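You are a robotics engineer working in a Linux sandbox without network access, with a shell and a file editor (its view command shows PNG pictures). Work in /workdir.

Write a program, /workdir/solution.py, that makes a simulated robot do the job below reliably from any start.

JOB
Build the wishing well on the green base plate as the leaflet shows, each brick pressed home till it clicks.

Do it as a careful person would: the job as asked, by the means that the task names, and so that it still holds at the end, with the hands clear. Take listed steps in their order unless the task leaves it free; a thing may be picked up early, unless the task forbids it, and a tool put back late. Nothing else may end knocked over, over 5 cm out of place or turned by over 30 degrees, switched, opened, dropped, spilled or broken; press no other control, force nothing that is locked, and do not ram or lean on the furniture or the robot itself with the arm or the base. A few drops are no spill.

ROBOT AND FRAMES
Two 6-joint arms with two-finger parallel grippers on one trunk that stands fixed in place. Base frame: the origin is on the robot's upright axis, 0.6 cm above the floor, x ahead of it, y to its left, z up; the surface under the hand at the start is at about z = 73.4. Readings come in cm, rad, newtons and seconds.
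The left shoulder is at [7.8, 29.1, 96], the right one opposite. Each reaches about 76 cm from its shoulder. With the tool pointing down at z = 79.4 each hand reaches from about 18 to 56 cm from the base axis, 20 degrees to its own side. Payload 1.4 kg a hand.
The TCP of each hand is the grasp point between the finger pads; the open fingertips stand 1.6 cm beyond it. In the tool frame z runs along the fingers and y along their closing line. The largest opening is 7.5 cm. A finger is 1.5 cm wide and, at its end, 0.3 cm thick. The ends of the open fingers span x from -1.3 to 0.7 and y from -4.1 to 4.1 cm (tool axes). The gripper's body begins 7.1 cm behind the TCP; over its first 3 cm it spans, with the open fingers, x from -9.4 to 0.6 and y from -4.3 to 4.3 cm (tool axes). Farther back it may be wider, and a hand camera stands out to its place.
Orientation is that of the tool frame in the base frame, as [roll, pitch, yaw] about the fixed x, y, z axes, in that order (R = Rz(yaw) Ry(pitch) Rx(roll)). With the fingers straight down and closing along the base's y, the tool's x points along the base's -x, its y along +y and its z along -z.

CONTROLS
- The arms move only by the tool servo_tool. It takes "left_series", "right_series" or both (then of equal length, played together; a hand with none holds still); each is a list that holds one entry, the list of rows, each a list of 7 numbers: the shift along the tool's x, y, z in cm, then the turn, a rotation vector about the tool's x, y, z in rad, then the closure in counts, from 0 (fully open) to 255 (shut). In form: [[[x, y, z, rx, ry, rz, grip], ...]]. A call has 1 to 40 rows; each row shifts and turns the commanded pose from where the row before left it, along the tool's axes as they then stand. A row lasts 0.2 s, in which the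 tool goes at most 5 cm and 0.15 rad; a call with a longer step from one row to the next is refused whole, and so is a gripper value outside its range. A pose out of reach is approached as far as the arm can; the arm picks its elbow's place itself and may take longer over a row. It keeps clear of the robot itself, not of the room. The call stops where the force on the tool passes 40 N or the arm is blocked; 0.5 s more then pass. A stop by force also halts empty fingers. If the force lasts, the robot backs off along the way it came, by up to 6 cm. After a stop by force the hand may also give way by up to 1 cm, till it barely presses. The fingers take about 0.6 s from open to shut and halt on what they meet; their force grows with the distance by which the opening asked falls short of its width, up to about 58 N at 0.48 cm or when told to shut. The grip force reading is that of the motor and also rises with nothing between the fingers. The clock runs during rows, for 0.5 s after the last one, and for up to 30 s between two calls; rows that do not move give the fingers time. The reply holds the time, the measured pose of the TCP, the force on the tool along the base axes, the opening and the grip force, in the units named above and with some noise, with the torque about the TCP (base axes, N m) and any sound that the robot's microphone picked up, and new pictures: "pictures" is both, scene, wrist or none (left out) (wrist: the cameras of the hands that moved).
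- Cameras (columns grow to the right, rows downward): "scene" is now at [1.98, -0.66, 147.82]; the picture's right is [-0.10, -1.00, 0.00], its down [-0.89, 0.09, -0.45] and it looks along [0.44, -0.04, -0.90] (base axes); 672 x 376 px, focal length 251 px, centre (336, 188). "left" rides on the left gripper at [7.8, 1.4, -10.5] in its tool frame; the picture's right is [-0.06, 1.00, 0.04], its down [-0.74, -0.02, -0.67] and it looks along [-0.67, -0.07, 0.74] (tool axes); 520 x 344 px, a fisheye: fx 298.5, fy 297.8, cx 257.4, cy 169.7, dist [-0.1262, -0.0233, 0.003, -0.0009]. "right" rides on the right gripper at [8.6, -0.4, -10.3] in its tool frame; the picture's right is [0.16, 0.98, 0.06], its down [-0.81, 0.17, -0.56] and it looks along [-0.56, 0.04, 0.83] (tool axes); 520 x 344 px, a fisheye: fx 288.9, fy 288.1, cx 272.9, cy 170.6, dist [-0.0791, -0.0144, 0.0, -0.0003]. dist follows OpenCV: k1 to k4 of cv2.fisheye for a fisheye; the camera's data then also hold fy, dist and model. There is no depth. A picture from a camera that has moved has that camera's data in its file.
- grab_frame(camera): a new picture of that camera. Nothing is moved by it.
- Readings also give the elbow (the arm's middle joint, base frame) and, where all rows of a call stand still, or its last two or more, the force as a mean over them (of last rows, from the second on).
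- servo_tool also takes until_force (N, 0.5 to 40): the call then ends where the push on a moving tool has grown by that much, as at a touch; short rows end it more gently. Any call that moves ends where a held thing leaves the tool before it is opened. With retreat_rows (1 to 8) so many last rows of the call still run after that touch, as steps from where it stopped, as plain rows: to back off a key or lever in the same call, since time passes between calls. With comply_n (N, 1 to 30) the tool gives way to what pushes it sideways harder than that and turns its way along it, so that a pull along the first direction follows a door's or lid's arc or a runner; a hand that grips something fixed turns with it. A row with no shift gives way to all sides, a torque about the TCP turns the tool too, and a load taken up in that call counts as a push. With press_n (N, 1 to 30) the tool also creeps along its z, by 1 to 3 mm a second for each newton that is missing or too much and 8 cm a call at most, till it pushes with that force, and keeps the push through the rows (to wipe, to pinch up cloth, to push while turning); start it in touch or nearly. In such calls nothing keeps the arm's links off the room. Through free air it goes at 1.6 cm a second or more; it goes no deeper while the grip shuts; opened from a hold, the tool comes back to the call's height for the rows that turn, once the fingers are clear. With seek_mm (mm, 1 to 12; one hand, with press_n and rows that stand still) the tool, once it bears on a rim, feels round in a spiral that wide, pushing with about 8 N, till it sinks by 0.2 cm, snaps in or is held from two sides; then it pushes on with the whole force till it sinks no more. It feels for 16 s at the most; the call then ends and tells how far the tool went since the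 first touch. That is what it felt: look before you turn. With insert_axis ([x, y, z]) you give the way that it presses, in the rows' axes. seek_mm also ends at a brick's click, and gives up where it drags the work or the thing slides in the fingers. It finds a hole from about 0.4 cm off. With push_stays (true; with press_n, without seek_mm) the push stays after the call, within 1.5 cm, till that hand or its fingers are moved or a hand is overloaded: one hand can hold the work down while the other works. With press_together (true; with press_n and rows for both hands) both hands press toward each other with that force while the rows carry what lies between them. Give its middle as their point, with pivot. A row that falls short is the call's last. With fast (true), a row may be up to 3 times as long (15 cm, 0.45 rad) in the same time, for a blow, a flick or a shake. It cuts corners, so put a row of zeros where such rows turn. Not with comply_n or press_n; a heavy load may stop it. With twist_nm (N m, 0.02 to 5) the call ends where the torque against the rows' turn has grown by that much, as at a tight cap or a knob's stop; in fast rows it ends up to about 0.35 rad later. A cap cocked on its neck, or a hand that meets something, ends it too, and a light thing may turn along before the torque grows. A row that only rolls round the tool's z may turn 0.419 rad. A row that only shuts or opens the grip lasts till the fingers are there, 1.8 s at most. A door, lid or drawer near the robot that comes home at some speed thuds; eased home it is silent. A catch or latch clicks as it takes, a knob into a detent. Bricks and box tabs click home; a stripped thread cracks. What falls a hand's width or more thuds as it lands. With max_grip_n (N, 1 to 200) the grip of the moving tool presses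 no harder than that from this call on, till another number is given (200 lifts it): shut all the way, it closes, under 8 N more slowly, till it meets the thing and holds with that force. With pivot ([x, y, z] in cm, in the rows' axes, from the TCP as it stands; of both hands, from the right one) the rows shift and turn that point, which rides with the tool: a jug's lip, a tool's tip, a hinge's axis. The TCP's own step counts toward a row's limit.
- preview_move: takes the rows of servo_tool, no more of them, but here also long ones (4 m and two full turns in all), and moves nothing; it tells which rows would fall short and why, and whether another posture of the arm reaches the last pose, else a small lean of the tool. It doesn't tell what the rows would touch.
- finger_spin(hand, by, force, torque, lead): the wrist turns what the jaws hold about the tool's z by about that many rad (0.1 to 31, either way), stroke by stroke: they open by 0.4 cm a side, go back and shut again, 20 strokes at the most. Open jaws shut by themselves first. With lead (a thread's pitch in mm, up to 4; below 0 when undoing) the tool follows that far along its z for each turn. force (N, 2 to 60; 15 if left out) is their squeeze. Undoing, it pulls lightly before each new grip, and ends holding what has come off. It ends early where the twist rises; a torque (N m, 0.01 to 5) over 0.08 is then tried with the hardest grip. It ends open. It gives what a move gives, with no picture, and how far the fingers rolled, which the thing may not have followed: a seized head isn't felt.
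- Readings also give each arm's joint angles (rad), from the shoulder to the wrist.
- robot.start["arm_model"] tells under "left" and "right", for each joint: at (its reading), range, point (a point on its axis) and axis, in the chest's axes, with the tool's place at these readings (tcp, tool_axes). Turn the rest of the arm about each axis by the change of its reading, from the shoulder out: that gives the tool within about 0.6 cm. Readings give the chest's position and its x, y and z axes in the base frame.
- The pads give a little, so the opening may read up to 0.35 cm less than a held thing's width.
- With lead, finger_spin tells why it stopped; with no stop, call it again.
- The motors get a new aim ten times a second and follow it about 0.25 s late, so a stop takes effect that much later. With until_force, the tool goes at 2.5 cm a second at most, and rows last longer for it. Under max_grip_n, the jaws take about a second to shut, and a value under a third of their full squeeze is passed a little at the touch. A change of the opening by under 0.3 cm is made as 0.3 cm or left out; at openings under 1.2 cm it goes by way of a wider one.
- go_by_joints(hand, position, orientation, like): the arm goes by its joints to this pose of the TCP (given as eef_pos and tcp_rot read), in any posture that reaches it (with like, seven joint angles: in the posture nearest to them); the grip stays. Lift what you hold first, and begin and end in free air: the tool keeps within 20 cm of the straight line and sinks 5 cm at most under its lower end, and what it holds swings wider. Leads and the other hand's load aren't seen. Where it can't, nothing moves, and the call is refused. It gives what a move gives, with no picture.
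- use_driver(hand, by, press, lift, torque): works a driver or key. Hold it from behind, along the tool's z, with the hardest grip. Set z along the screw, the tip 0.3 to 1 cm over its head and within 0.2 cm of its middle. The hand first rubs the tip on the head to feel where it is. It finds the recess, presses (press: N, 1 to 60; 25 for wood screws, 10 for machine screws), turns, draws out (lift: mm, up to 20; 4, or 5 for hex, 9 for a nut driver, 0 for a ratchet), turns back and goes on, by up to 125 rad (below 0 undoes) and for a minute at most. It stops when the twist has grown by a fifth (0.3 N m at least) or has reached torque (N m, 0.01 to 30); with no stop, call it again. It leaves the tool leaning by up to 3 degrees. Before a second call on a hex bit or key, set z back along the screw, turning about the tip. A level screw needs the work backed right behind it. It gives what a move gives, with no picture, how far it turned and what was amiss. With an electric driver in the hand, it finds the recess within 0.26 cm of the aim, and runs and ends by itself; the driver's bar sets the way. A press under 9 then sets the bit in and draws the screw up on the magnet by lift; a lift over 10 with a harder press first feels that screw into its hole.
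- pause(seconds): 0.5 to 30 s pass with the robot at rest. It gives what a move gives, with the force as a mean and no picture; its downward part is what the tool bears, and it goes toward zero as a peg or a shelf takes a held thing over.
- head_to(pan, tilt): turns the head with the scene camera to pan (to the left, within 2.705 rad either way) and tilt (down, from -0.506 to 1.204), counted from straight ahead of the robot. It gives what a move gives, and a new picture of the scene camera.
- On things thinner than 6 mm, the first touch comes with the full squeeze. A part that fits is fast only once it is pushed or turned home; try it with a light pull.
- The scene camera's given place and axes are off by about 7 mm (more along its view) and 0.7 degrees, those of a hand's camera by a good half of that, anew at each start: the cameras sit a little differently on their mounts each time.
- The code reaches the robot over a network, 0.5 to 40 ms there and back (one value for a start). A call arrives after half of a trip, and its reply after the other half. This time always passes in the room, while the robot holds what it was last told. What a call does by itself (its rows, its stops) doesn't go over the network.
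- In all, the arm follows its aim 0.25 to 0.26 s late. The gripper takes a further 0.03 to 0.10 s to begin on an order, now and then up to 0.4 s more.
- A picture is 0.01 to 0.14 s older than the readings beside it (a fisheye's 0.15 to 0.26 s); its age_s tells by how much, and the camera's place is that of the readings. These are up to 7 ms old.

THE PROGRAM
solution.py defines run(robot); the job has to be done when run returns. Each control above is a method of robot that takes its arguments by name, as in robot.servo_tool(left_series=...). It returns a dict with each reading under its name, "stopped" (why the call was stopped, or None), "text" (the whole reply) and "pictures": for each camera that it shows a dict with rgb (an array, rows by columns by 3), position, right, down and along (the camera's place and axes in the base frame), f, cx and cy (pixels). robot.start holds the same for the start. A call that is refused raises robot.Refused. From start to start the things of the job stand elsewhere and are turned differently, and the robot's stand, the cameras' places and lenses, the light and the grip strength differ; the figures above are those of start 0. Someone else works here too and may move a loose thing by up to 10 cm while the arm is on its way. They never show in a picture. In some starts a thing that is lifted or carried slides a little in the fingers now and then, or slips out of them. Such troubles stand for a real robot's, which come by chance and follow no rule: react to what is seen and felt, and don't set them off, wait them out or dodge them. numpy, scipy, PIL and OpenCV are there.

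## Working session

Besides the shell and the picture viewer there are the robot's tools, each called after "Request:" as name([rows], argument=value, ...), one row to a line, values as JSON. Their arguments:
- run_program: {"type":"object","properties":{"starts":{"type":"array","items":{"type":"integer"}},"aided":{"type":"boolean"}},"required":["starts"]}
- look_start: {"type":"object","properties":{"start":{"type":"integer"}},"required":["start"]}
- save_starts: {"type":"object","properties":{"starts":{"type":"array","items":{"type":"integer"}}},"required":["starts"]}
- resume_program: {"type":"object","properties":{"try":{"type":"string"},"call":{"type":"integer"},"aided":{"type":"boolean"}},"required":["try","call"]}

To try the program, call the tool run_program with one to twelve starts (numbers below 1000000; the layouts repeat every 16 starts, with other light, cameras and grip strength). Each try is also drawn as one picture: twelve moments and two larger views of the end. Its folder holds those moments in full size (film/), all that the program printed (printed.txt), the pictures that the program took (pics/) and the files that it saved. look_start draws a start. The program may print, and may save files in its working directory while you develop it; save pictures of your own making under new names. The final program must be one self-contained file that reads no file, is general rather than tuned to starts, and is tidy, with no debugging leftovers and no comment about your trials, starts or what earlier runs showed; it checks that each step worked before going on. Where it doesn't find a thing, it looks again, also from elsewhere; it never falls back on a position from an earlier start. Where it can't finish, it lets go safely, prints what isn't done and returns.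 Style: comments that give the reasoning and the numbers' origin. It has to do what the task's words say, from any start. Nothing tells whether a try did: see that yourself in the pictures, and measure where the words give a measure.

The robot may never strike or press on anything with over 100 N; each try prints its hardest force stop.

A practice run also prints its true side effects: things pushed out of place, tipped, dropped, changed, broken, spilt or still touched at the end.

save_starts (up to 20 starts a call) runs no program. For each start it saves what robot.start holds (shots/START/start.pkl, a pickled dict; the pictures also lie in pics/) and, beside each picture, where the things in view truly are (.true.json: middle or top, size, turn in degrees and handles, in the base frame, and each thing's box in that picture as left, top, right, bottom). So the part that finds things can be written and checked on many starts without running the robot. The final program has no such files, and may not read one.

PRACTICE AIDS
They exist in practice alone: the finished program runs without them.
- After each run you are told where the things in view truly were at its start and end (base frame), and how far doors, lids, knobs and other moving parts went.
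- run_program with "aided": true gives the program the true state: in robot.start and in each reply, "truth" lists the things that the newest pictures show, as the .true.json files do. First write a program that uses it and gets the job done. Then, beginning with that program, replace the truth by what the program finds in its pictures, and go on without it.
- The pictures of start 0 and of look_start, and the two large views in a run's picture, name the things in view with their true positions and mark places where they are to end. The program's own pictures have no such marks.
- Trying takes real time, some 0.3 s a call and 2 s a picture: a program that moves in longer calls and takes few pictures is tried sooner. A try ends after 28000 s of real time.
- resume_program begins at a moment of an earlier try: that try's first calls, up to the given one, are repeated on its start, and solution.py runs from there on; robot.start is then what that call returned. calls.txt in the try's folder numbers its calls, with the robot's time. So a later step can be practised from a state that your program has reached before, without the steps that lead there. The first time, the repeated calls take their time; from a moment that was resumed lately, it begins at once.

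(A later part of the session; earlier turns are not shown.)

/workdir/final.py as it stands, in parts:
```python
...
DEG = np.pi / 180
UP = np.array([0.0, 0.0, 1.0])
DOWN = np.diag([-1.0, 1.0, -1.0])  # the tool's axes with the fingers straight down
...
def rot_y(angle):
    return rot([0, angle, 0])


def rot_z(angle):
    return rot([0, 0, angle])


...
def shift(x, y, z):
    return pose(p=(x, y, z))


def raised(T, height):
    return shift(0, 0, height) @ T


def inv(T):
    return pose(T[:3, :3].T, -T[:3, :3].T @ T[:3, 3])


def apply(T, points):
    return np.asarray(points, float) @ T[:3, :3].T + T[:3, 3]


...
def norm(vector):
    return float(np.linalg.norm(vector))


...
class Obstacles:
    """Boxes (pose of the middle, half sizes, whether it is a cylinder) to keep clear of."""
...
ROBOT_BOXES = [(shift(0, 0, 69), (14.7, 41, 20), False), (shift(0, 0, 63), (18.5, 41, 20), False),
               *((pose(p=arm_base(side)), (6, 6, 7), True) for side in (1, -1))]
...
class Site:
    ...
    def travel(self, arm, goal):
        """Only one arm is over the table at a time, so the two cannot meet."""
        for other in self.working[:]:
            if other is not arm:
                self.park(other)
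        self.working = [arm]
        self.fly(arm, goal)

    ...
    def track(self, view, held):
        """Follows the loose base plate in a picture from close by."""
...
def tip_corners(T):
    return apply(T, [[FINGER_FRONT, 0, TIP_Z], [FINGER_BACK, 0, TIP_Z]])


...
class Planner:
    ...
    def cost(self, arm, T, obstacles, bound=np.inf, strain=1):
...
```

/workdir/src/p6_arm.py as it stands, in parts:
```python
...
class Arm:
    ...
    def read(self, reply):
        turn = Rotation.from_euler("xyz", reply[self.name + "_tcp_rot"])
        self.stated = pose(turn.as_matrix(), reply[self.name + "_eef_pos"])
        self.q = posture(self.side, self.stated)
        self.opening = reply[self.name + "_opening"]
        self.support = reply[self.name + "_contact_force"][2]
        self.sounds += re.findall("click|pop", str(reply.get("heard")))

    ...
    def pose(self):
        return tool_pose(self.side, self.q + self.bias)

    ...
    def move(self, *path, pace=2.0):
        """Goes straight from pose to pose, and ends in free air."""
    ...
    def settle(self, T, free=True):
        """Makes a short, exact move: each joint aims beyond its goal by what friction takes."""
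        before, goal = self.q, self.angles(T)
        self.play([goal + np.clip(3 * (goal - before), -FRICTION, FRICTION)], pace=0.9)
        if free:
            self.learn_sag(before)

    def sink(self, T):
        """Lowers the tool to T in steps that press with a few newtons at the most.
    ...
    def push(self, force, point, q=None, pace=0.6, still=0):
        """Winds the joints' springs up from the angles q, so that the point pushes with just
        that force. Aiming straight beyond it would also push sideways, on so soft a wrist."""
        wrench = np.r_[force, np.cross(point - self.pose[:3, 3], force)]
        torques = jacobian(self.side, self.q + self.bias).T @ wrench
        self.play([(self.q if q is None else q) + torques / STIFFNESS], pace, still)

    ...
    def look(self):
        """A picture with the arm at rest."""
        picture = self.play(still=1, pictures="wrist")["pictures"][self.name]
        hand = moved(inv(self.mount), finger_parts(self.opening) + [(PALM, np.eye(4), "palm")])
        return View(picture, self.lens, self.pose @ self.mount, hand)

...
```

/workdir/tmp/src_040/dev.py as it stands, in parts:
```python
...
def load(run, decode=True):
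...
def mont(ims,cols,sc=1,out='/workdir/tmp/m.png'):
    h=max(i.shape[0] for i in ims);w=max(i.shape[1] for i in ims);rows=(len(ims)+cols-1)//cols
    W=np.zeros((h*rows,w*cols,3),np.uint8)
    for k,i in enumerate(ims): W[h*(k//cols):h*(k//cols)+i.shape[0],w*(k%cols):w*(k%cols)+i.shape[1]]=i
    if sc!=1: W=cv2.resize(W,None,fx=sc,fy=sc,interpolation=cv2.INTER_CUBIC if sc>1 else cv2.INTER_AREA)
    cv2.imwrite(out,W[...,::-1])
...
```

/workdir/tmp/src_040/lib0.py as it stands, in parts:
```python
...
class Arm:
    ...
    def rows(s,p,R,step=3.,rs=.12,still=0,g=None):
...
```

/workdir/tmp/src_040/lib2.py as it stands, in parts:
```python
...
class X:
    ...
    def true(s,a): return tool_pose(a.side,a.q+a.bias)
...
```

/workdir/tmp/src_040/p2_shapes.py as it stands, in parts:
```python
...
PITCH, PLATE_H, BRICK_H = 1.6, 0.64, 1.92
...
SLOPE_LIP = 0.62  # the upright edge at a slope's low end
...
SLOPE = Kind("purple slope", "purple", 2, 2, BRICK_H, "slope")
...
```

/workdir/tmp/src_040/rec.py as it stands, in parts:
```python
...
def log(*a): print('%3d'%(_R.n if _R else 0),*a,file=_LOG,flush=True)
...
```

```bash
cd /workdir && cat src/dev.py | head -70; cat > tmp/drift.py <<'EOF'
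import sys,pickle,glob,numpy as np
np.set_printoptions(precision=2,suppress=True,linewidth=200)
def states(run):
    f=open(run+'/state.pkl','rb'); S={}
    while True:
        try: s=pickle.load(f); S[s['n']]=s
        except EOFError: return S
if len(sys.argv)>1:
    S=states('runs/'+sys.argv[1]); ns=[n for n in sorted(S) if n>36]; p0=S[ns[0]]['plate']; last=p0
    for n in ns:
        p=S[n]['plate']
        if np.linalg.norm((p-last)[:2,3])>0.45:
            print(n,S[n]['arm'],len(S[n]['well']),(p-p0)[:2,3],'yaw %.1f'%np.degrees(np.arctan2(*(np.linalg.inv(p0)@p)[1::-1,0]))); last=p
else:
    out=[]
    for run in sorted(sum((glob.glob('runs/0%d_*'%k) for k in (28,29,30,34,40)),[])):
        S=states(run); ns=[n for n in sorted(S) if n>36]; p0=S[ns[0]]['plate']; p=S[ns[-1]]['plate']
        out.append((np.linalg.norm((p-p0)[:2,3]),run[5:],(p-p0)[:2,3],np.degrees(np.arctan2(*(np.linalg.inv(p0)@p)[1::-1,0]))))
    for o in sorted(out,key=lambda o:-o[0])[:20]: print('%.1f'%o[0],o[1],o[2],'%.0f'%o[3])
    print(np.percentile([o[0] for o in out],[25,50,75,90]), np.abs([o[3] for o in out]).max())
EOF
python tmp/drift.py 040_start225; python tmp/drift.py
```

```text
import pickle, numpy as np, cv2, glob, sys
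np.set_printoptions(precision=2,suppress=True,linewidth=200)
def load(run, decode=True):
    if isinstance(run,int) or str(run).isdigit(): run=glob.glob(f'/workdir/runs/{int(run):03d}_*')[0]
    f=open(run+'/log.pkl','rb'); L=[]
    while True:
        try: e=pickle.load(f)
        except Exception: break
        if decode:
            for p in e[3].get('pictures',{}).values(): p['rgb']=cv2.imdecode(p['rgb'],1)
        L.append(e)
    return L
def extra(o):
    return [l for l in o['text'].split('\n') if not l.startswith(('left_','right_','chest','head','time_s','left joints','right joints','stops so'))]
def mont(ims,cols,sc=1,out='/workdir/tmp/m.png'):
    h=max(i.shape[0] for i in ims);w=max(i.shape[1] for i in ims);rows=(len(ims)+cols-1)//cols
    W=np.zeros((h*rows,w*cols,3),np.uint8)
    for k,i in enumerate(ims): W[h*(k//cols):h*(k//cols)+i.shape[0],w*(k%cols):w*(k%cols)+i.shape[1]]=i
    if sc!=1: W=cv2.resize(W,None,fx=sc,fy=sc,interpolation=cv2.INTER_CUBIC if sc>1 else cv2.INTER_AREA)
    cv2.imwrite(out,W[...,::-1])
import time
def use(*names):
    for n in names: exec(compile(open(glob.glob(f'/workdir/src/{n}_*.py')[0]).read(),glob.glob(f'/workdir/src/{n}_*.py')[0],'exec'),globals())
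def tool(o,h): return pose(Rotation.from_euler('xyz',o[h+'_tcp_rot']).as_matrix(),o[h+'_eef_pos'])
def overlay(view,parts,crop=None,Z=3,size=None):
    """zoomed picture with thin model edges; rotated by 180 for hand cameras"""
    import copy
    if crop is None: lo,hi=view.window(parts[:1],1,15)
    else: lo,hi=np.array(crop[:2]),np.array(crop[2:])
    if size is not None:
        c=(lo+hi)//2; size=np.array(size); lo=np.clip(c-size//2,0,np.array(view.lens.size)-size); hi=lo+size
    L=copy.copy(view.lens); L.tables={}; L.focal=L.focal*Z; L.centre=(L.centre-lo+.5)*Z-.5; L.size=tuple((hi-lo)*Z)
    r,c=np.mgrid[:L.size[1],:L.size[0]]; L.tables[1]=(np.float32(L.rays(np.stack([c,r],-1))),None)
    im=cv2.resize(view.rgb[lo[1]:hi[1],lo[0]:hi[0]],None,fx=Z,fy=Z,interpolation=cv2.INTER_CUBIC)
    if parts:
        lab=Drawing(L,1,(0,0,*L.size),parts).label
        e=np.zeros(lab.shape,bool); e[1:]|=lab[1:]!=lab[:-1]; e[:,1:]|=lab[:,1:]!=lab[:,:-1]
        im[e]=im[e]*.4+np.array([255,40,40])*.6
    return im[::-1,::-1].copy() if view.lens.size[0]<600 else im
def kind_of(name):
    for k,K in (('green',BASE),('tile',TILE),('grey two-by-six',LONG),('grey',GREY),('white',WHITE),('pink',PINK),('brown',BEAM),('sloped',SLOPE),('purple',PURPLE),('yellow',YELLOW)):
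        if k in name: return K
def true_pose(t): return pose(rot_z(t['yaw']*DEG),[*t['centre'][:2],t['centre'][2]-kind_of(t['name']).top/2])
def scat(x,y,c=None,W=380,H=280,title=''):
    x=np.asarray(x,float);y=np.asarray(y,float)
    im=np.full((H,W,3),255,np.uint8); x0,x1,y0,y1=min(x.min(),0),max(x.max(),0),min(y.min(),0),max(y.max(),0)
    X=lambda v:int(20+(v-x0)/(x1-x0+1e-9)*(W-40)); Y=lambda v:int(H-20-(v-y0)/(y1-y0+1e-9)*(H-50))
    cv2.line(im,(X(0),0),(X(0),H),(200,200,200));cv2.line(im,(0,Y(0)),(W,Y(0)),(200,200,200))
    cols=[(220,0,0),(0,150,0),(0,0,230),(200,150,0),(160,0,200),(0,170,170),(0,0,0),(128,128,128)]
    for i in range(len(x)): cv2.circle(im,(X(x[i]),Y(y[i])),2,cols[int(c[i])%8] if c is not None else (0,0,0),-1)
    cv2.putText(im,'%s x %.3g..%.3g y %.3g..%.3g'%(title,x0,x1,y0,y1),(4,14),0,.42,(0,0,0)); return im
def scenes():
    """(name, picture, truth) of scene pictures with parked arms, then of the starts"""
    import json; out=[]
    for run in sorted(glob.glob('/workdir/runs/007_*'))+['/workdir/runs/010_start%d'%s for s in(0,3,8)]:
        L=load(run,False); o=[o for n,c,k,o in L if c=='head_to'][0]; p=o['pictures']['scene']; p['rgb']=cv2.imdecode(p['rgb'],1)
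        T=list(o['truth']); T+=[t for e in L for t in e[3].get('truth',[]) if 'yellow' in t['name']][:1]
        out.append((run[-7:],p,T))
    for s in range(16):
        out.append((str(s),pickle.load(open(f'/workdir/shots/{s}/start.pkl','rb'))['pictures']['scene'],json.load(open(f'/workdir/shots/{s}/pics/000_scene.true.json'))['things']))
    return out
def log(*a): print(*a)
def fmt(d): return '[%4.1f %4.1f %4.1f|%4.1f %4.1f %4.1f]'%(*d[:3]*10,*np.degrees(d[3:]))
def useall(): use(*sorted(f.split('/')[-1].split('_')[0] for f in glob.glob('/workdir/src/p*_*.py')))
def states(run):
    f=open(run+'/state.pkl','rb'); S={}
    while True:
        try: e=pickle.load(f)
        except Exception: return S
        S[e['n']]=e
286 right 3 [-0.44 -0.14] yaw -0.2
323 right 4 [-0.32 -0.59] yaw -0.3
625 right 10 [-0.59 -0.22] yaw 0.2
809 right 13 [-1.26 -0.58] yaw -2.5
831 right 13 [-2.22 -0.68] yaw -6.1
840 right 13 [-2.78 -0.57] yaw -6.9
865 right 13 [-3.2 -0.9] yaw -8.2
875 right 13 [-4.02 -1.61] yaw -8.9
887 right 13 [-4.51 -1.8 ] yaw -8.5
6.2 030_start164 [-3.45  5.15] -14
4.7 040_start225 [-4.34 -1.78] -9
3.8 030_start150 [-1.25 -3.61] -13
3.5 028_start70 [-1.58  3.12] -9
2.9 040_start217 [ 0.99 -2.78] -1
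2.7 028_start75 [-2.44  1.23] -2
2.4 040_start233 [ 0.62 -2.33] -4
2.2 034_start204 [-1.84  1.26] 3
2.1 029_start138 [-1.97  0.85] 4
2.1 034_start202 [-2.06 -0.55] 4
2.0 030_start155 [-1.49  1.29] 1
1.9 028_start84 [-0.97 -1.63] -14
1.8 034_start192 [-1.39 -1.17] 3
1.8 030_start180 [-1.8  -0.17] 2
1.7 040_start228 [-1.68 -0.47] 1
1.7 034_start194 [-1.67 -0.46] -4
1.7 028_start64 [-1.22 -1.11] 0
1.5 034_start198 [-0.99  1.14] -6
1.5 040_start231 [1.26 0.77] 2
1.5 029_start148 [-1.35 -0.55] -1
[0.59 0.95 1.73 2.45] 90.38848251940986
```

```bash
cd /workdir && cat tmp/raw.py; ls tmp/*.py | tr '\n' ' '; python tmp/raw.py 040_start225:791,802,815,838,925,932
```

```text
exec(open('src/dev.py').read())
ims=[]
for spec in sys.argv[1:]:
    run,ns=spec.split(':'); run=glob.glob('runs/'+run)[0]
    L={e[0]:e for e in load(run,False)}
    for n in map(int,ns.split(',')):
        p=list(L[n][3]['pictures'].values())[0]; im=cv2.imdecode(p['rgb'],1)[::-1,::-1].copy(); cv2.putText(im,str(n),(5,20),0,.6,(255,0,0),2); ims.append(im)
mont(ims,min(3,len(ims)))
tmp/a.py tmp/b1.py tmp/b2.py tmp/b3.py tmp/bias.py tmp/br.py tmp/c1.py tmp/c2.py tmp/c3.py tmp/c4.py tmp/c5.py tmp/c6.py tmp/c8.py tmp/clips.py tmp/col.py tmp/d1.py tmp/d2.py tmp/d3.py tmp/d4.py tmp/d5.py tmp/det.py tmp/drift.py tmp/e1.py tmp/e10.py tmp/e11.py tmp/e2.py tmp/e3.py tmp/e4.py tmp/e5.py tmp/e6.py tmp/e7.py tmp/e8.py tmp/e9.py tmp/ed.py tmp/ends.py tmp/final_035.py tmp/final_92.py tmp/fing.py tmp/fing2.py tmp/g1.py tmp/g2.py tmp/hov.py tmp/hp.py tmp/hts.py tmp/j.py tmp/jumps.py tmp/jumps2.py tmp/lag.py tmp/lag2.py tmp/lag3.py tmp/lag4.py tmp/lag5.py tmp/lb.py tmp/ld.py tmp/lint.py tmp/list.py tmp/mc.py tmp/meet.py tmp/mont.py tmp/mt.py tmp/near.py tmp/old_survey.py tmp/ov.py tmp/pc.py tmp/pd.py tmp/pic.py tmp/pl.py tmp/plan.py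 tmp/plan2.py tmp/plan2old.py tmp/pm.py tmp/r217.py tmp/r217b.py tmp/raw.py tmp/rd.py tmp/reach.py tmp/riv.py tmp/riv2.py tmp/riv3.py tmp/rr.py tmp/seam.py tmp/seats.py tmp/shape.py tmp/sl.py tmp/sl2.py tmp/sl3.py tmp/slid.py tmp/slid2.py tmp/slid3.py tmp/stiff.py tmp/stk.py tmp/stud.py tmp/stud2.py tmp/sv.py tmp/t1.py tmp/t2.py tmp/t3.py tmp/t4.py tmp/tr.py tmp/wellset.py tmp/welltest.py tmp/wind.py tmp/wrap1.py tmp/wt.py tmp/wu.py tmp/wu2.py tmp/x1.py tmp/x2.py tmp/z.py 
```

View /workdir/tmp/m.png

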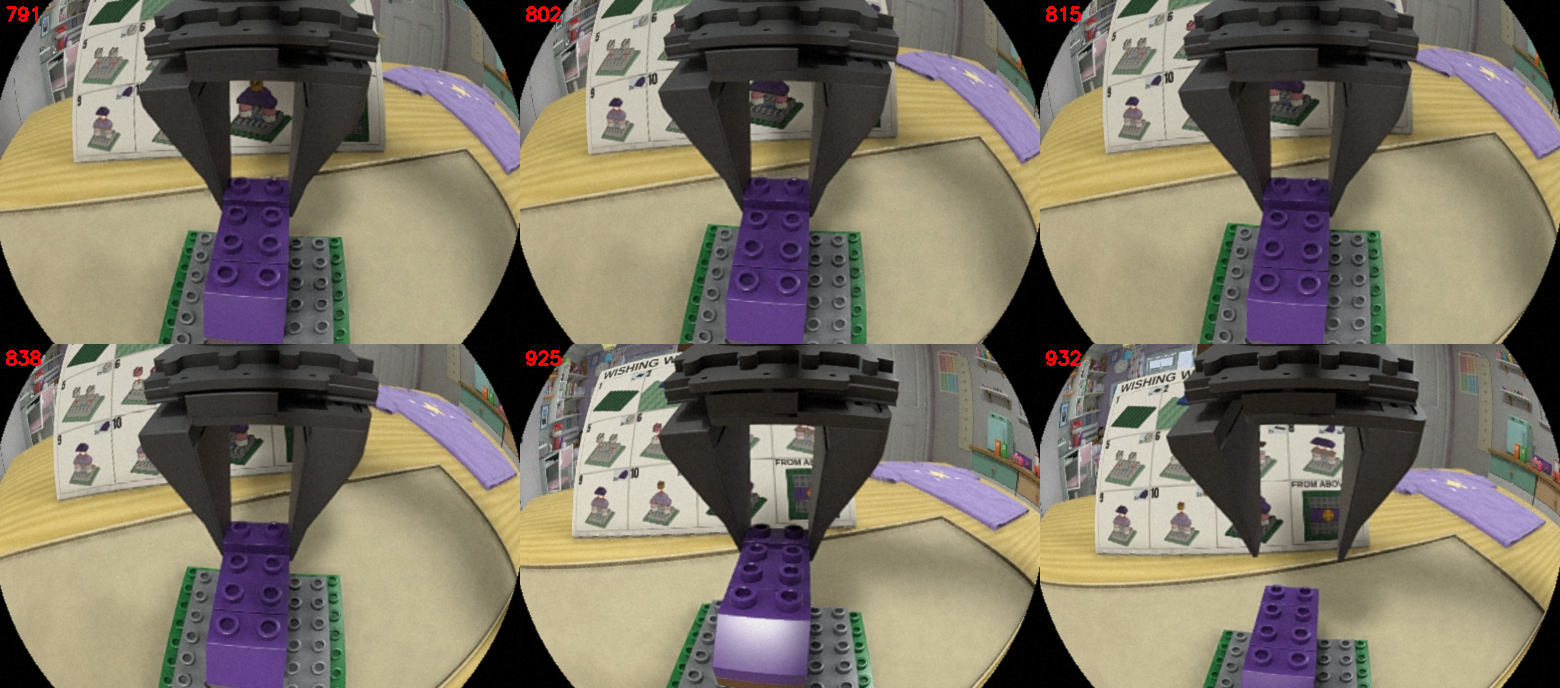

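```bash
cd /workdir && cat > tmp/snd.py <<'EOF'
import glob,re
for run in sorted(sum((glob.glob('runs/0%d_*'%k) for k in (28,29,30,34,40)),[])):
    cur=None; rows=[]
    for l in open(run+'/exp.txt'):
        m=re.match(r' *(\d+) STEP (\d+) (.*?) t=',l)
        if m: cur=[m[2]+' '+m[3],[]]; rows.append(cur)
        elif 'heard' in l and cur:
            s=re.findall('click|pop',l)
            if s: cur[1].append(l.split()[0]+':'+'+'.join(x[0] for x in s))
    net=lambda r:sum(x.count('c')-x.count('p') for x in r[1])
    odd=[(r[0],' '.join(r[1]),net(r)) for r in rows if r[1] and net(r)!=1]
    if odd: print(run[5:],'total',sum(map(net,rows)),odd)
EOF
python tmp/snd.py; grep -h "heard" runs/0[234]*/exp.txt | sed 's/^ *[0-9]* *//' | sort | uniq -c | sort -rn | cut -c1-150 | head -20
```

```text
028_start85 total 15 [('10 yellow round brick', '1079:p 1090:c', 0)]
029_start142 total 15 [('9 purple slope', '1143:p 1153:c', 0)]
030_start149 total 15 [('9 purple slope', '894:p 906:c', 0)]
034_start192 total 15 [('10 yellow round brick', '964:p 972:c', 0)]
034_start194 total 15 [('10 yellow round brick', '961:p 974:c', 0)]
034_start199 total 15 [('9 purple slope', '890:c+p 891:c 892:p 895:p 906:c', 0)]
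040_start198 total 14 [('9 purple slope', '850:c 852:p', 0)]
040_start228 total 13 [('8 purple slope', '951:p 972:c 973:p 985:c', 0)]
040_start229 total 15 [('9 purple slope', '864:p 876:c', 0)]
   1299 !  heard: click
     59 !  heard: pop
     22 !  heard: click, pop
     12 !  heard: click, click
      3 !  heard: thud
      2 !  heard: pop, pop
      2 !  heard: click, pop, click
      1 ! stopped in row 6 (right hand): the force on the tool passed its limit at 44 N (the readings are from after the stop); the commanded pose is 
      1 ! stopped in row 6 (right hand): the force on the tool passed its limit at 40 N (the readings are from after the stop); the commanded pose is 
      1 ! stopped in row 5 (right hand): the force on the tool passed its limit at 40 N (the readings are from after the stop); the commanded pose is 
      1 ! stopped in row 5 (left hand): the force on the tool passed its limit at 56 N (the readings are from after the stop); the commanded pose is n
      1 !  heard: thud, thud
      1 !  heard: pop, pop, pop, thud
      1 !  heard: pop, click, pop
      1 !  heard: pop, click
      1 !  heard: click, click, pop
```

```bash
cd /workdir && ls -d tmp/src_*; ls runs/040_start229; tail -3 runs/040_start229/exp.txt; sh show.sh 040_start229 850 900 150; sh show.sh 040_start228 930 1130 120 | grep -vE "rests|slide|hover|refine|down|shut|load"; python - <<'EOF'
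import json
t=json.load(open('/workdir/shots/0/pics/000_scene.true.json')); print(t['things'][:3])
EOF
grep -n "LEAFLET" -B12 -A22 src/p2_shapes.py | sed -n 1,70p
```

```text
tmp/src_021
tmp/src_024
tmp/src_027
tmp/src_028
tmp/src_029
tmp/src_030
tmp/src_034
tmp/src_040
calls.txt
exp.txt
film
film.png
log.pkl
pics
printed.txt
snaps.pkl
solution.py
state.pkl
1042    press 23 ['click'] [-1.9 -0.5 -5.4]
1047    check [-0.1  0.0  0.0| 0.0  0.1  0.1] rawz -0.6 m0.66 ['click']
1048 END sim 1464 s cpu 161 s real 2946 s
850 miss [-1.0 0.2 11.3|-0.3 -0.5 -0.7] m0.60
854 miss [1.5 0.2 5.3| 0.4 -0.9 0.6] m0.58
854 rests [3.3 0.4 4.2]
857 slide 0 1.2 [-5.2 -0.6 -1. ]
859 miss [-0.1 -0.3 4.2| 0.4 0.2 -1.3] m0.59
859 rests [0.4 -0.3 3.9]
862 press 23 [] [-6.1 -2.2 -7.7]
865 miss [0.3 -0.3 0.7| 0.8 -0.7 -1.2] m0.57
865 sunk 3.5
869 check [0.2 -0.2 0.9| 0.8 -1.4 -0.1] rawz 0.2 m0.74 ['pop']
878 press 36 ['click'] [-8.7 -3.4 -11.7]
882 check [0.0 -0.2 0.6|-0.3 -0.9 -0.2] rawz -0.2 m0.72 ['pop', 'click']
890 press 36 [] [-8.6 -2.7 -10.9]
894 check [0.3 -0.3 0.9|-0.3 -1.7 -0.7] rawz -0.0 m0.73 ['pop', 'click']
894 STEP 9 purple slope t=1234 cost 5.5 [49.65 17.98 75.3 ]
898 hover [('purple slope', 0.74, 0, array([-0.1, -0.8, -1.3]))]
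898 grasp left 10 0 cost 5.5 [46.34 2.1 73.69]
900 refine [0.5 -0.1 1.9|-0.0 -0.8 0.4] 0.72
942 miss [2.0 3.7 33.7| 0.5 0.7 0.2] m0.49
944 miss [2.2 3.3 28.0| 0.4 0.2 -0.4] m0.47
951 miss [3.0 2.1 4.0|-0.3 0.2 -0.8] m0.46
958 miss [0.6 1.9 4.0|-0.4 0.2 0.3] m0.35
964 miss [0.6 1.3 3.9|-0.2 0.3 0.2] m0.36
970 miss [0.7 -0.4 3.0|-0.8 0.2 -0.6] m0.36
973 press 23 ['click', 'pop'] [-4.1 -0.1 -10.3]
976 miss [1.0 -0.5 -0.3|-1.1 -0.4 -1.1] m0.27
976 sunk 3.4
980 check [0.3 0.1 0.9| 0.4 -2.0 0.3] rawz -0.3 m0.68 ['pop', 'click', 'pop']
989 press 36 [] [-6.6 -2. -15.3]
993 check [0.1 -0.1 0.9|-0.2 -1.3 0.1] rawz -0.3 m0.67 ['pop', 'click', 'pop', 'click']
1000 press 36 [] [-7.6 -0.9 -15.3]
1004 check [0.1 -0.1 0.9|-0.6 -1.3 -0.0] rawz -0.7 m0.67 ['pop', 'click', 'pop', 'click']
1004 STEP 8 purple slope t=1362 cost 1.5 [46.62 6.94 74.91]
1006 grasp right 20 0 cost 1.5 seat
1024 miss [1.3 -1.8 41.3| 0.7 -1.8 0.8] m0.63
1026 miss [-0.2 1.6 33.8| 0.5 -0.2 0.0] m0.58
1028 miss [1.3 1.6 31.6| 0.3 0.1 -0.2] m0.53
1035 miss [3.5 2.1 4.5| 1.0 -0.7 -0.7] m0.46
1041 miss [0.7 0.1 3.7| 0.3 -0.6 -0.1] m0.54
1044 press 23 [] [-3. -1.8 -7.7]
1047 miss [-0.0 0.0 0.0| 0.5 -2.1 -0.2] m0.51
1047 sunk 3.7
1051 check [0.4 0.1 0.0| 0.4 -2.0 0.4] rawz 0.5 m0.66 []
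1059 press 13 [] [-1.4 -0.4 -1.9]
1063 check [0.2 0.1 0.0| 0.1 -2.4 0.2] rawz 0.4 m0.65 ['click']
1063 STEP 9 purple slope t=1426 cost 8.9 [64.05 19.85 74.33]
1066 grasp left 30 -12 cost 8.8 [48.61 1.76 73.88]
1077 ground 0.20 F 4.7 True
1094 STEP 9 purple slope t=1475 cost 0.5 [48.9 1.56 74.72]
1099 grasp right 15 0 cost 0.5 seat
1115 miss [2.2 -1.8 18.7|-0.7 0.5 0.7] m0.39
1117 miss [1.9 -1.5 10.7|-0.6 -0.6 -0.5] m0.39
1122 miss [3.8 -1.0 4.4|-0.5 -0.4 0.4] m0.32
1123 press 9 [] [-0.6 -0.2 -1.7]
1128 check [3.9 -1.0 4.2| 0.7 -0.1 0.0] rawz 3.8 m0.69 ['click']
1128 REGRASP
[{'name': 'green base plate', 'centre': [39.9, -12.0, 74.4], 'size': [12.8, 12.8, 1.1], 'yaw': 104.0, 'tilt': 0, 'foot_top_z': [73.9, 75.0], 'box': [329, 163, 380, 207]}, {'name': 'blue two-by-two building tile', 'centre': [46.9, -25.9, 74.2], 'size': [3.2, 3.2, 0.6], 'yaw': 93.0, 'tilt': 0, 'foot_top_z': [73.9, 74.5], 'box': [386, 157, 396, 167]}, {'name': 'grey two-by-six brick', 'centre': [39.0, -46.3, 75.1], 'size': [9.6, 3.2, 2.3], 'yaw': 16.0, 'tilt': 0, 'foot_top_z': [73.9, 76.2], 'box': [443, 161, 470, 189]}]
136-BEAM = Kind("brown 2x6 plate", "brown", 6, 2, PLATE_H)
137-PURPLE = Kind("purple 2x2 brick", "purple", 2, 2, BRICK_H)
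138-SLOPE = Kind("purple slope", "purple", 2, 2, BRICK_H, "slope")
139-YELLOW = Kind("yellow round brick", "yellow", 2, 2, BRICK_H, "round")
140-
141-
142-def grid(x, y, plates, turn=0.0):
143-    """A brick's pose on the base plate: studs from its middle and height in plates."""
144-    return pose(rot_z(turn), (x * PITCH, y * PITCH, plates * PLATE_H))
145-
146-
147-# Steps 2 to 10 of the leaflet, in its order (step 1 is the base plate itself).
148:LEAFLET = [
149-    (2, TILE, grid(0, 0, 1)),
150-    (3, LONG, grid(0, 2, 1)), (3, LONG, grid(0, -2, 1)),
151-    (4, GREY, grid(2, 0, 1)), (4, GREY, grid(-2, 0, 1)),
152-    (5, WHITE, grid(2, 0, 4)), (5, WHITE, grid(-2, 0, 4)),
153-    (6, PINK, grid(2, 0, 7)), (6, PINK, grid(-2, 0, 7)),
154-    (7, BEAM, grid(0, 0, 10)),
155-    (8, PURPLE, grid(0, 0, 11)), (8, SLOPE, grid(2, 0, 11)), (8, SLOPE, grid(-2, 0, 11, np.pi)),
156-    (9, SLOPE, grid(1, 0, 14)), (9, SLOPE, grid(-1, 0, 14, np.pi)),
157-    (10, YELLOW, grid(0, 0, 17)),
158-]
159-
160-# A finger in the tool's frame, measured in pictures: its end, its straight edge toward the
161-# camera, the slanting edge at its back, and its thickness, which grows in two stretches
162-# (thickness carried on to the end, growth for each cm).
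163-TIP_Z, FINGER_FRONT, FINGER_BACK, FINGER_SLANT = 1.6, 0.6, -0.7, 0.717
164-FINGER_TAPERS = ((0.258, 0.182), (-0.376, 0.416))
165-
166-
167-def finger_solid(side, thickness, growth):
168-    planes = [(0, 0, 1, TIP_Z), (0, 0, -1, 8), (1, 0, 0, FINGER_FRONT), (0, -side, 0, 0),
169-              (-1, 0, FINGER_SLANT, FINGER_SLANT * TIP_Z - FINGER_BACK),
170-              (0, side, growth, thickness + growth * TIP_Z)]
```

```bash
cd /workdir && cat > tmp/snd2.py <<'EOF'
import glob,re
for run in sorted(sum((glob.glob('runs/0%d_*'%k) for k in (28,29,30,34,40)),[])):
    cur=None; rows=[]
    for l in open(run+'/exp.txt'):
        m=re.match(r' *(\d+) STEP (\d+) (.*?) t=',l)
        if m: cur=[m[2]+' '+m[3][:10],[]]; rows.append(cur)
        elif 'heard' in l and cur:
            s=re.findall('click|pop',l)
            if s: cur[1].append(l.split()[0]+':'+'+'.join(x[0] for x in s))
        elif cur and re.match(r' *\d+ +press ',l): cur[1].append('(%s@%s)'%(l.split()[2],l.split()[0]))
    for r in rows:
        s=' '.join(r[1])
        if 'p' in s or 'c+c' in s: print(run[5:8]+run[14:],r[0],s)
EOF
python tmp/snd2.py | sort -k2,2n | cut -c1-190
```

```text
034199 3 grey 2x6 b (23@120) (36@134) (36@146) 158:c+p (36@159) 170:c (25@170)
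040225 3 grey 2x6 b (23@126) (36@141) (36@153) (36@165) 176:c+p 177:c (36@177)
040225 3 grey 2x6 b (23@241) (36@256) (36@268) 280:c+p 281:c (36@281)
040230 3 grey 2x6 b (23@197) (36@212) (36@225) (36@238) 249:c+p 250:c (36@250)
029129 4 grey 2x2 b (23@321) 323:c 324:p 333:c (13@334)
029138 4 grey 2x2 b (23@414) 415:c 416:p 425:c (13@426)
034195 4 grey 2x2 b (23@328) 329:c+p 330:c
040231 4 grey 2x2 b 319:c+p 320:c (23@320)
040238 4 grey 2x2 b 461:c (16@461) 463:p 475:c (25@475)
02864 5 white roun 408:p 409:c (23@418) 431:c (13@431)
02871 5 white roun 422:c (16@422) 424:p 432:c (13@434)
029131 5 white roun 422:p 429:c 442:c (13@444)
029143 5 white roun 379:c (23@379) 381:p 392:c (25@392)
030155 5 white roun 445:p 456:c+c (16@456)
030158 5 white roun 528:p 531:c+c (16@531)
034197 5 white roun 452:p 461:c+c (16@461)
034202 5 white roun 452:p 463:c+c (16@463)
040198 5 white roun (23@441) 442:c 443:p 454:c (13@454)
040228 5 white roun (23@668) 680:c+p 682:c (36@682)
02867 6 pink round 488:p 497:c (23@498) 510:c (13@510)
02870 6 pink round (23@529) 541:c+p 542:c (25@542)
02870 6 pink round 479:p 489:c+c (16@489)
029130 6 pink round (23@590) 592:c 594:p 605:c (25@605)
029135 6 pink round 599:p 608:c+c (16@608)
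030152 6 pink round 460:p 468:c+c+p (23@469) 470:c
034203 6 pink round 508:c+p+c (23@508)
040229 6 pink round 519:p 528:c+c (16@528)
040238 6 pink round 728:p 740:c (23@741) 755:c (13@755)
030152 7 brown 2x6  507:p+c 508:c (23@508)
02866 8 purple 2x2 (23@710) 740:c+p (23@740) 753:c (13@753)
02870 8 purple slo 839:c (23@839) 841:p 851:c (13@852)
02884 8 purple slo 863:c (16@863) 864:p 878:c (25@878)
029130 8 purple 2x2 703:c (16@703) 705:p 714:c (13@716)
029143 8 purple slo (23@620) 632:c+p+c (13@632)
030145 8 purple slo (23@722) 734:c+p 735:c (25@735)
030158 8 purple 2x2 793:c (16@793) 795:p 804:c (13@806)
030164 8 purple 2x2 811:c (16@811) 812:p 824:c (13@824)
034196 8 purple slo (23@1002) 1016:c (13@1016) (9@1031) 1033:p 1042:c (13@1043)
040204 8 purple 2x2 614:c (16@614) 616:p 625:c (13@627)
040204 8 purple slo 669:c+p 670:c (23@670)
040228 8 purple slo 951:p 972:c 973:p (23@973) 985:c (36@989) (36@1000)
040229 8 purple 2x2 (23@686) 706:c+p (23@706) 720:c (13@720)
029131 9 purple slo (23@903) 914:c 915:p 916:c (25@916)
029142 9 purple slo (23@1140) 1143:p 1153:c (36@1155) (36@1167)
030149 9 purple slo (23@892) 894:p 906:c (36@907) (36@919)
034199 9 purple slo 890:c+p 891:c (23@891) 892:p 895:p 906:c (36@907) (36@919)
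040196 9 purple slo (23@1099) 1118:c+p (23@1119) 1135:c (25@1135)
040198 9 purple slo 850:c (23@850) 852:p
040229 9 purple slo (23@862) 864:p 876:c (36@878) (36@890)
02885 10 yellow rou (23@1077) 1079:p 1090:c (36@1092) (36@1105)
030150 10 yellow rou (23@943) 955:c (13@955) 959:p 963:c (13@967)
034192 10 yellow rou (23@959) 964:p 972:c (36@974) (36@985)
034194 10 yellow rou 961:p (23@962) 974:c (36@977) (36@988)
034207 10 yellow rou 901:c (16@901) 902:p 914:c (13@914)
```

```bash
cd /workdir && sed -n 75,134p src/p2_shapes.py; for r in 034_start192 034_start194 028_start85; do tail -12 runs/$r/exp.txt | cut -c1-120; done; grep -n "STEP 9\|STEP 10\|check.*pop" runs/034_start199/exp.txt runs/030_start149/exp.txt runs/029_start142/exp.txt | cut -c1-170
```

```text
def cross_circle(start, rays, radius):
    """Where rays in the plane enter and leave a circle about the origin."""
    a = rays[0] ** 2 + rays[1] ** 2 + np.float32(1e-9)
    middle = -(start[0] * rays[0] + start[1] * rays[1]) / a
    room = radius ** 2 - (start[0] * rays[1] - start[1] * rays[0]) ** 2 / a
    half = np.where(room > 0, np.sqrt(np.abs(room) / a), np.float32(-1e6))
    return middle - half, middle + half


def box_planes(x0, x1, y0, y1, z0, z1):
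    return [(0, 0, 1, z1), (0, 0, -1, -z0), (1, 0, 0, x1), (-1, 0, 0, -x0),
            (0, 1, 0, y1), (0, -1, 0, -y0)]


def box_corners(x0, x1, y0, y1, z0, z1):
    return [(x, y, z) for x in (x0, x1) for y in (y0, y1) for z in (z0, z1)]


class Kind(Solid):
    """A kind of brick. It looks the same again after a turn by its period."""

    def __init__(self, name, colour, nx, ny, height, form="box"):
        self.name, self.colour, self.form, self.long = name, colour, form, nx > ny
        self.half = hx, hy = nx * PITCH / 2 - SEAM, ny * PITCH / 2 - SEAM
        self.period = 2 * np.pi if form == "slope" else np.pi / 2 if nx == ny else np.pi
        self.top = height + (0 if form == "tile" else STUD_H)
        planes = box_planes(-hx, hx, -hy, hy, 0, height)
        studs = [((1 - nx) * PITCH / 2, nx), ((1 - ny) * PITCH / 2, ny)]
        if form == "slope":
            planes.append(((height - SLOPE_LIP) / hx, 0, 1, height))
            studs[0] = (-PITCH / 2, 1)
        rim = product((-hx, STUD_R - PITCH / 2, hx), (-hy, hy))
        if form == "round":
            rim = [hx * rot_z(turn * np.pi / 8)[0, :2] for turn in range(16)]
        self.hull = np.array([(x, y, z) for x, y in rim  # the points on which it can rest
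                              for z in (0, SLOPE_LIP if form == "slope" and x > 0 else self.top)])
        super().__init__(planes[:2] if form == "round" else planes,
                         box_corners(-hx, hx, -hy, hy, 0, self.top),
                         hx if form == "round" else None,
                         None if form == "tile" else studs, height)

    def cast(self, eye, rays):
        """Adds the underside's hollow (face 7), in which a square brick has a row of tubes."""
        near, face, shade = super().cast(eye, rays)
        if eye[2] < 0:
            under, (hx, hy) = np.flatnonzero((face == 1) & (near < np.inf)), self.half
            x, y = np.abs(eye[:2, None] + near[under] * rays[:2, under])
            hollow = np.hypot(x, y) < hx - WALL
            if not self.radius:
                tube = np.abs(np.hypot(wrap(x, PITCH), y) - 0.55) < 0.12
                hollow = (x < hx - WALL) & (y < hy - WALL) & ~(tube & (x < hx - PITCH / 2))
            face[under[hollow]] = 7
        return near, face, shade


BASE = Kind("green base plate", "green", 8, 8, PLATE_H)
TILE = Kind("blue tile", "blue", 2, 2, PLATE_H, "tile")
LONG = Kind("grey 2x6 brick", "grey", 6, 2, BRICK_H)
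GREY = Kind("grey 2x2 brick", "grey", 2, 2, BRICK_H)
WHITE = Kind("white round brick", "white", 2, 2, BRICK_H, "round")
956     rests [0.3 0.3 3.3]
959    press 23 [] [-2.6 -0.9 -6. ]
962    miss [ 0.4  0.1 -0.1| 0.2  0.3  0.5] hand [ 0.2 -0.1 -0.4| 0.3  0.3 -0.4] m0.57
962    sunk 3.0
964       !  heard: pop
966    check [-0.1  0.2  0.0| 0.1  0.3 -0.5] rawz -0.5 m0.66 ['pop']
972       !  heard: click
974    press 36 ['click'] [-4.  -2.5 -7.4]
978    check [-0.4  0.3  0.0|-0.3  1.1 -0.8] rawz -0.5 m0.68 ['pop', 'click']
985    press 36 [] [-4.3 -1.6 -7.5]
989    check [-0.1  0.2  0.0|-0.1  0.4 -0.2] rawz -0.4 m0.66 ['pop', 'click']
991 END sim 1389 s cpu 219 s real 2930 s
959     rests [-0.1  0.   3.6]
961       !  heard: pop
962    press 23 ['pop'] [-2.  -0.6 -6.7]
965    miss [ 0.5  0.1 -0.2|-0.1 -0.2  0.0] hand [ 0.1 -0.0  0.0|-0.3  0.0  0.1] m0.46
965    sunk 3.3
969    check [-0.2 -0.0  0.0|-0.4 -0.6 -0.7] rawz -0.7 m0.67 ['pop']
974       !  heard: click
977    press 36 [] [ -4.9  -0.2 -11.5]
981    check [-0.4 -0.1  0.0|-0.9  0.9 -1.4] rawz -1.0 m0.64 ['pop', 'click']
988    press 36 [] [ -5.2  -0.3 -10.5]
992    check [ 0.1 -0.3  0.0|-0.5 -0.3 -0.8] rawz -0.6 m0.65 ['pop', 'click']
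993 END sim 1451 s cpu 226 s real 3071 s
1072    slide 0 1.7 [-1.6  2.2  0.1]
1074    miss [ 0.5 -0.1  2.9|-0.4  0.5  0.6] hand [ 0.1  0.0 -0.2| 0.3 -0.1 -0.4] m0.47
1074     rests [ 0.1 -0.1  3.3]
1077    press 23 [] [-1.2 -1.9 -5.2]
1079       !  heard: pop
1083    check [-0.0 -0.1  0.0|-0.6  1.5 -0.3] rawz -0.4 m0.65 ['pop']
1090       !  heard: click
1092    press 36 ['click'] [-5.  -2.  -9.9]
1096    check [-0.0 -0.1  0.0|-0.2 -0.4 -0.1] rawz -0.6 m0.69 ['pop', 'click']
1105    press 36 [] [-4.5 -1.8 -9.3]
1109    check [ 0.2 -0.3  0.0|-0.6 -0.8 -0.3] rawz -0.4 m0.68 ['pop', 'click']
1110 END sim 1571 s cpu 211 s real 2970 s
runs/034_start199/exp.txt:69:164    check [ 0.2 -0.0  0.3| 0.2  0.0  0.1] rawz 0.6 m0.72 ['click', 'pop']
runs/034_start199/exp.txt:72:175    check [ 0.2 -0.0  0.3|-0.1 -0.3  0.1] rawz 0.7 m0.70 ['click', 'pop', 'click']
runs/034_start199/exp.txt:355:849 STEP 9 purple slope t=1275 cost 1.0 [49.82 -0.06 76.08]
runs/034_start199/exp.txt:380:898    check [ 0.1  0.0  1.2| 0.2 -2.6  0.2] rawz -0.0 m0.79 ['click', 'pop', 'click', 'pop', 'pop']
runs/034_start199/exp.txt:383:911    check [ 0.1  0.1  0.9| 0.3 -1.3  0.3] rawz -0.4 m0.80 ['click', 'pop', 'click', 'pop', 'pop', 'click']
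runs/034_start199/exp.txt:385:923    check [ 0.1 -0.0  0.9| 0.0 -1.3 -0.0] rawz -0.3 m0.79 ['click', 'pop', 'click', 'pop', 'pop', 'click']
runs/034_start199/exp.txt:386:923 STEP 9 purple slope t=1360 cost inf None
runs/034_start199/exp.txt:389:939 STEP 9 purple slope t=1394 cost 6.3 [55.53  6.4  75.83]
runs/034_start199/exp.txt:398:963 STEP 9 purple slope t=1424 cost 0.6 [47.63  1.03 75.78]
runs/034_start199/exp.txt:420:1022 STEP 10 yellow round brick t=1500 cost 0.4 [33.93  9.14 75.75]
runs/030_start149/exp.txt:342:862 STEP 9 purple slope t=1252 cost 3.6 [47.79 11.26 75.04]
runs/030_start149/exp.txt:359:898    check [ 0.1  0.1  0.6| 0.2 -1.6 -0.2] rawz -1.0 m0.55 ['pop']
runs/030_start149/exp.txt:362:911    check [ 0.3 -0.1  0.3|-0.2 -0.6 -0.5] rawz -1.2 m0.59 ['pop', 'click']
runs/030_start149/exp.txt:364:923    check [ 0.2  0.3  0.0| 0.2  0.3  0.8] rawz -1.6 m0.57 ['pop', 'click']
runs/030_start149/exp.txt:365:923 STEP 9 purple slope t=1330 cost 5.0 [49.61 18.14 75.39]
runs/030_start149/exp.txt:374:950 STEP 9 purple slope t=1378 cost 0.1 [44.58  2.   74.54]
runs/030_start149/exp.txt:394:1006 STEP 10 yellow round brick t=1452 cost 4.8 [56.48 27.73 73.88]
runs/030_start149/exp.txt:403:1030 STEP 10 yellow round brick t=1494 cost 0.1 [46.46  1.84 74.48]
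runs/029_start142/exp.txt:385:989 STEP 9 purple slope t=1464 cost 5.0 [49.54 24.93 73.88]
runs/029_start142/exp.txt:394:1018 STEP 9 purple slope t=1509 cost 0.2 [40.77  9.72 74.05]
runs/029_start142/exp.txt:417:1081 STEP 9 purple slope t=1590 cost 6.0 [ 63.73 -25.1   74.7 ]
runs/029_start142/exp.txt:426:1106 STEP 9 purple slope t=1622 cost 0.0 [ 56.07 -29.86  74.71]
runs/029_start142/exp.txt:443:1146    check [ 0.0 -0.3  0.3|-0.5  0.3  0.4] rawz -0.2 m0.69 ['pop']
runs/029_start142/exp.txt:446:1159    check [-0.1 -0.1  0.0|-0.1  0.0 -0.0] rawz -0.4 m0.71 ['pop', 'click']
runs/029_start142/exp.txt:448:1171    check [-0.1 -0.1  0.0| 0.2 -0.3  0.1] rawz -0.3 m0.68 ['pop', 'click']
runs/029_start142/exp.txt:449:1171 STEP 10 yellow round brick t=1696 cost 10.7 [64.97 17.5  74.41]
runs/029_start142/exp.txt:458:1195 STEP 10 yellow round brick t=1741 cost 0.1 [50.45 -2.81 74.44]
```

```bash
cd /workdir && grep -n "SLOPE_LIP\b.*=" src/p2_shapes.py | head -2; cat > tmp/e12.py <<'EOF'
def exp(B):
    site=B.site; arm=site.working[0]
    slopes=[T for k,T,_ in site.well if k is SLOPE]
    arm.gap=0
    for seat in slopes[::-1]:
        best_=None
        for yaw in (0,np.pi):
            for tilt in (0,5,10,15):
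                T=site.plate@seat@pose(rot_z(yaw)@rot_y(-tilt*DEG)@DOWN,[0.8,0,4.5])
                c=B.planner.cost(arm,T,Obstacles(ROBOT_BOXES))+((tilt-10)/10)**2
                if best_ is None or c<best_[0]: best_=(c,T)
        T=best_[1]
        site.travel(arm,raised(T,3)); site.track(arm.look(),())
        point=apply(site.plate@seat,[0.55,0,BRICK_H-0.55*(BRICK_H-SLOPE_LIP)/1.6])
        corners=tip_corners(T); k=np.argmin(apply(inv(site.plate@seat),corners)[:,0])
        T=shift(*point-corners[k])@T
        arm.move(raised(T,1.0)); arm.settle(raised(T,0.8))
        touched=arm.sink(raised(T,-1.0))
        log('FACE',seat[:3,3],best_[0],touched,apply(inv(site.plate@seat),tip_corners(arm.pose)[k]))
        for force in (3,6,9,13,17,21):
            arm.push(-force*UP,tip_corners(arm.pose)[k],pace=0.9,still=1)
            p=apply(inv(site.plate@seat),tip_corners(arm.pose)[k])
            log('   F',force,p,arm.support)
            if p[2]<0.1: break
        arm.push(-0.3*force*UP,tip_corners(arm.pose)[k],pace=2.5); arm.push(-UP,tip_corners(arm.pose)[k],pace=1.5)
        log('   eased',apply(inv(site.plate@seat),tip_corners(arm.pose)[k]),arm.support)
        arm.look()
        arm.move(raised(arm.pose,4))
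EOF
export OMP_NUM_THREADS=1 OPENBLAS_NUM_THREADS=1; time python mkexp.py 034_start192 989 tmp/e12.py tmp/src_034
```

```text
10:SLOPE_LIP = 0.62  # the upright edge at a slope's low end
110:                              for z in (0, SLOPE_LIP if form == "slope" and x > 0 else self.top)])
real	0m2.152s
user	0m1.825s
sys	0m0.239s
```

Request:
resume_program(try="034_start192", call=989)

```text
start 192: the program ran to its end; ended at 1429 s after 53 calls; force stops 2, the hardest at 49 N; side effects: none; picture: runs/041_start192/film.png
truly, at the start (base frame, cm): green base plate middle [39.9, -12.0, 74.4], turned 104.0 degrees; blue two-by-two building tile middle [46.9, -25.9, 74.2], turned 93.0 degrees; grey two-by-six brick middle [39.0, -46.3, 75.1], turned 16.0 degrees; grey two-by-six brick middle [39.0, 10.8, 75.1], turned -143.0 degrees; grey two-by-two brick middle [52.5, -23.0, 75.1], turned 155.0 degrees; grey two-by-two brick middle [42.6, 7.0, 75.1], turned 121.0 degrees; white round brick middle [49.4, -3.3, 75.1], turned -71.0 degrees; white round brick middle [23.6, 13.5, 74.6], turned 141.0 degrees; pink round brick middle [53.5, -30.9, 75.1], turned 161.0 degrees; pink round brick middle [31.0, 20.2, 75.1], turned 69.0 degrees; brown two-by-six building plate middle [34.7, -25.7, 74.4], turned 142.0 degrees; purple two-by-two brick middle [49.1, 11.2, 75.1], turned -43.0 degrees; purple two-by-two sloped brick middle [35.6, 0.2, 75.1], turned 19.0 degrees; purple two-by-two sloped brick middle [50.8, 17.6, 75.1], turned -24.0 degrees; purple two-by-two sloped brick middle [24.1, 26.2, 74.6], turned 130.0 degrees; purple two-by-two sloped brick middle [43.8, 31.9, 74.6], turned -135.0 degrees
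truly, at the end (base frame, cm): green base plate middle [38.7, -14.3, 74.4], turned 107.0 degrees; blue two-by-two building tile middle [38.7, -14.3, 74.9], turned 107.0 degrees; grey two-by-six brick middle [35.7, -15.3, 75.7], turned 107.0 degrees; grey two-by-six brick middle [41.8, -13.4, 75.7], turned -73.0 degrees; grey two-by-two brick middle [37.8, -11.3, 75.7], turned -163.0 degrees; grey two-by-two brick middle [39.7, -17.4, 75.7], turned 107.0 degrees; white round brick middle [39.7, -17.4, 77.6], turned -73.0 degrees; white round brick middle [37.8, -11.3, 77.6], turned 17.0 degrees; pink round brick middle [37.8, -11.3, 79.6], turned -163.0 degrees; pink round brick middle [39.6, -17.4, 79.6], turned 17.0 degrees; brown two-by-six building plate middle [38.7, -14.3, 80.8], turned -73.0 degrees; purple two-by-two brick middle [38.7, -14.4, 82.1], turned 17.0 degrees; purple two-by-two sloped brick middle [38.2, -12.8, 84.0], turned 107.0 degrees; purple two-by-two sloped brick middle [39.6, -17.4, 82.1], turned -73.0 degrees; purple two-by-two sloped brick middle [39.1, -15.9, 84.0], turned -73.0 degrees; purple two-by-two sloped brick middle [37.8, -11.3, 82.1], turned 107.0 degrees
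```

```bash
cd /workdir && ls -d runs/04*; cat $(ls -d runs/041*)/exp.txt | cut -c1-150
```

```text
runs/040_start196
runs/040_start198
runs/040_start204
runs/040_start217
runs/040_start225
runs/040_start228
runs/040_start229
runs/040_start230
runs/040_start231
runs/040_start233
runs/040_start235
runs/040_start238
runs/041_start192
994 FACE [-1.6   0.    8.96] 0.3591285880586388 True [0.65 0.09 2.15]
995    F 3 [ 0.72 -0.02  2.03] 0.8
996    F 6 [ 0.87 -0.11  1.81] 3.3
997    F 9 [ 1.1  -0.38  1.39] 3.4
998    F 13 [ 1.65 -1.47 -0.02] 3.9
1000    eased [ 1.89 -1.52 -0.1 ] -1.1
1009 FACE [1.6  0.   8.96] 0.2895048370296499 False [ 0.66 -0.25  0.46]
1010    F 3 [ 0.66 -0.01  0.03] 0.5
1012    eased [0.68 0.07 0.01] 0.7
1016    well sure 1.05 jump 1.3
1022 FACE [-3.2   0.    7.04] 0.3359202112641093 True [0.78 0.23 0.78]
1023    F 3 [0.9  0.25 0.81] 0.1
1024    F 6 [1.04 0.18 0.73] 2.1
1025    F 9 [1.13 0.16 0.62] 7.1
1026    F 13 [ 1.46 -0.41  0.08] 6.5
1028    eased [ 1.58 -0.44  0.13] 0.0
1037 FACE [3.2  0.   7.04] 0.25730813370639816 False [ 0.76 -0.19  0.37]
1038    F 3 [0.93 0.05 0.03] 0.8
1040    eased [ 0.97  0.17 -0.1 ] 0.5
1042 END sim 1428 s cpu 3 s real 86 s
```

```bash
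cd /workdir && python - <<'EOF'
exec(open('src/dev.py').read())
L=load('runs/041_start192')
ims=[]
for e in L:
    for c,p in e[3].get('pictures',{}).items():
        if c!='scene':
            im=p['rgb'][::-1,::-1].copy(); cv2.putText(im,str(e[0]),(5,20),0,.6,(255,0,0),2); ims.append(im)
mont(ims[-9:],3)
EOF
```

```text
(no output)
```

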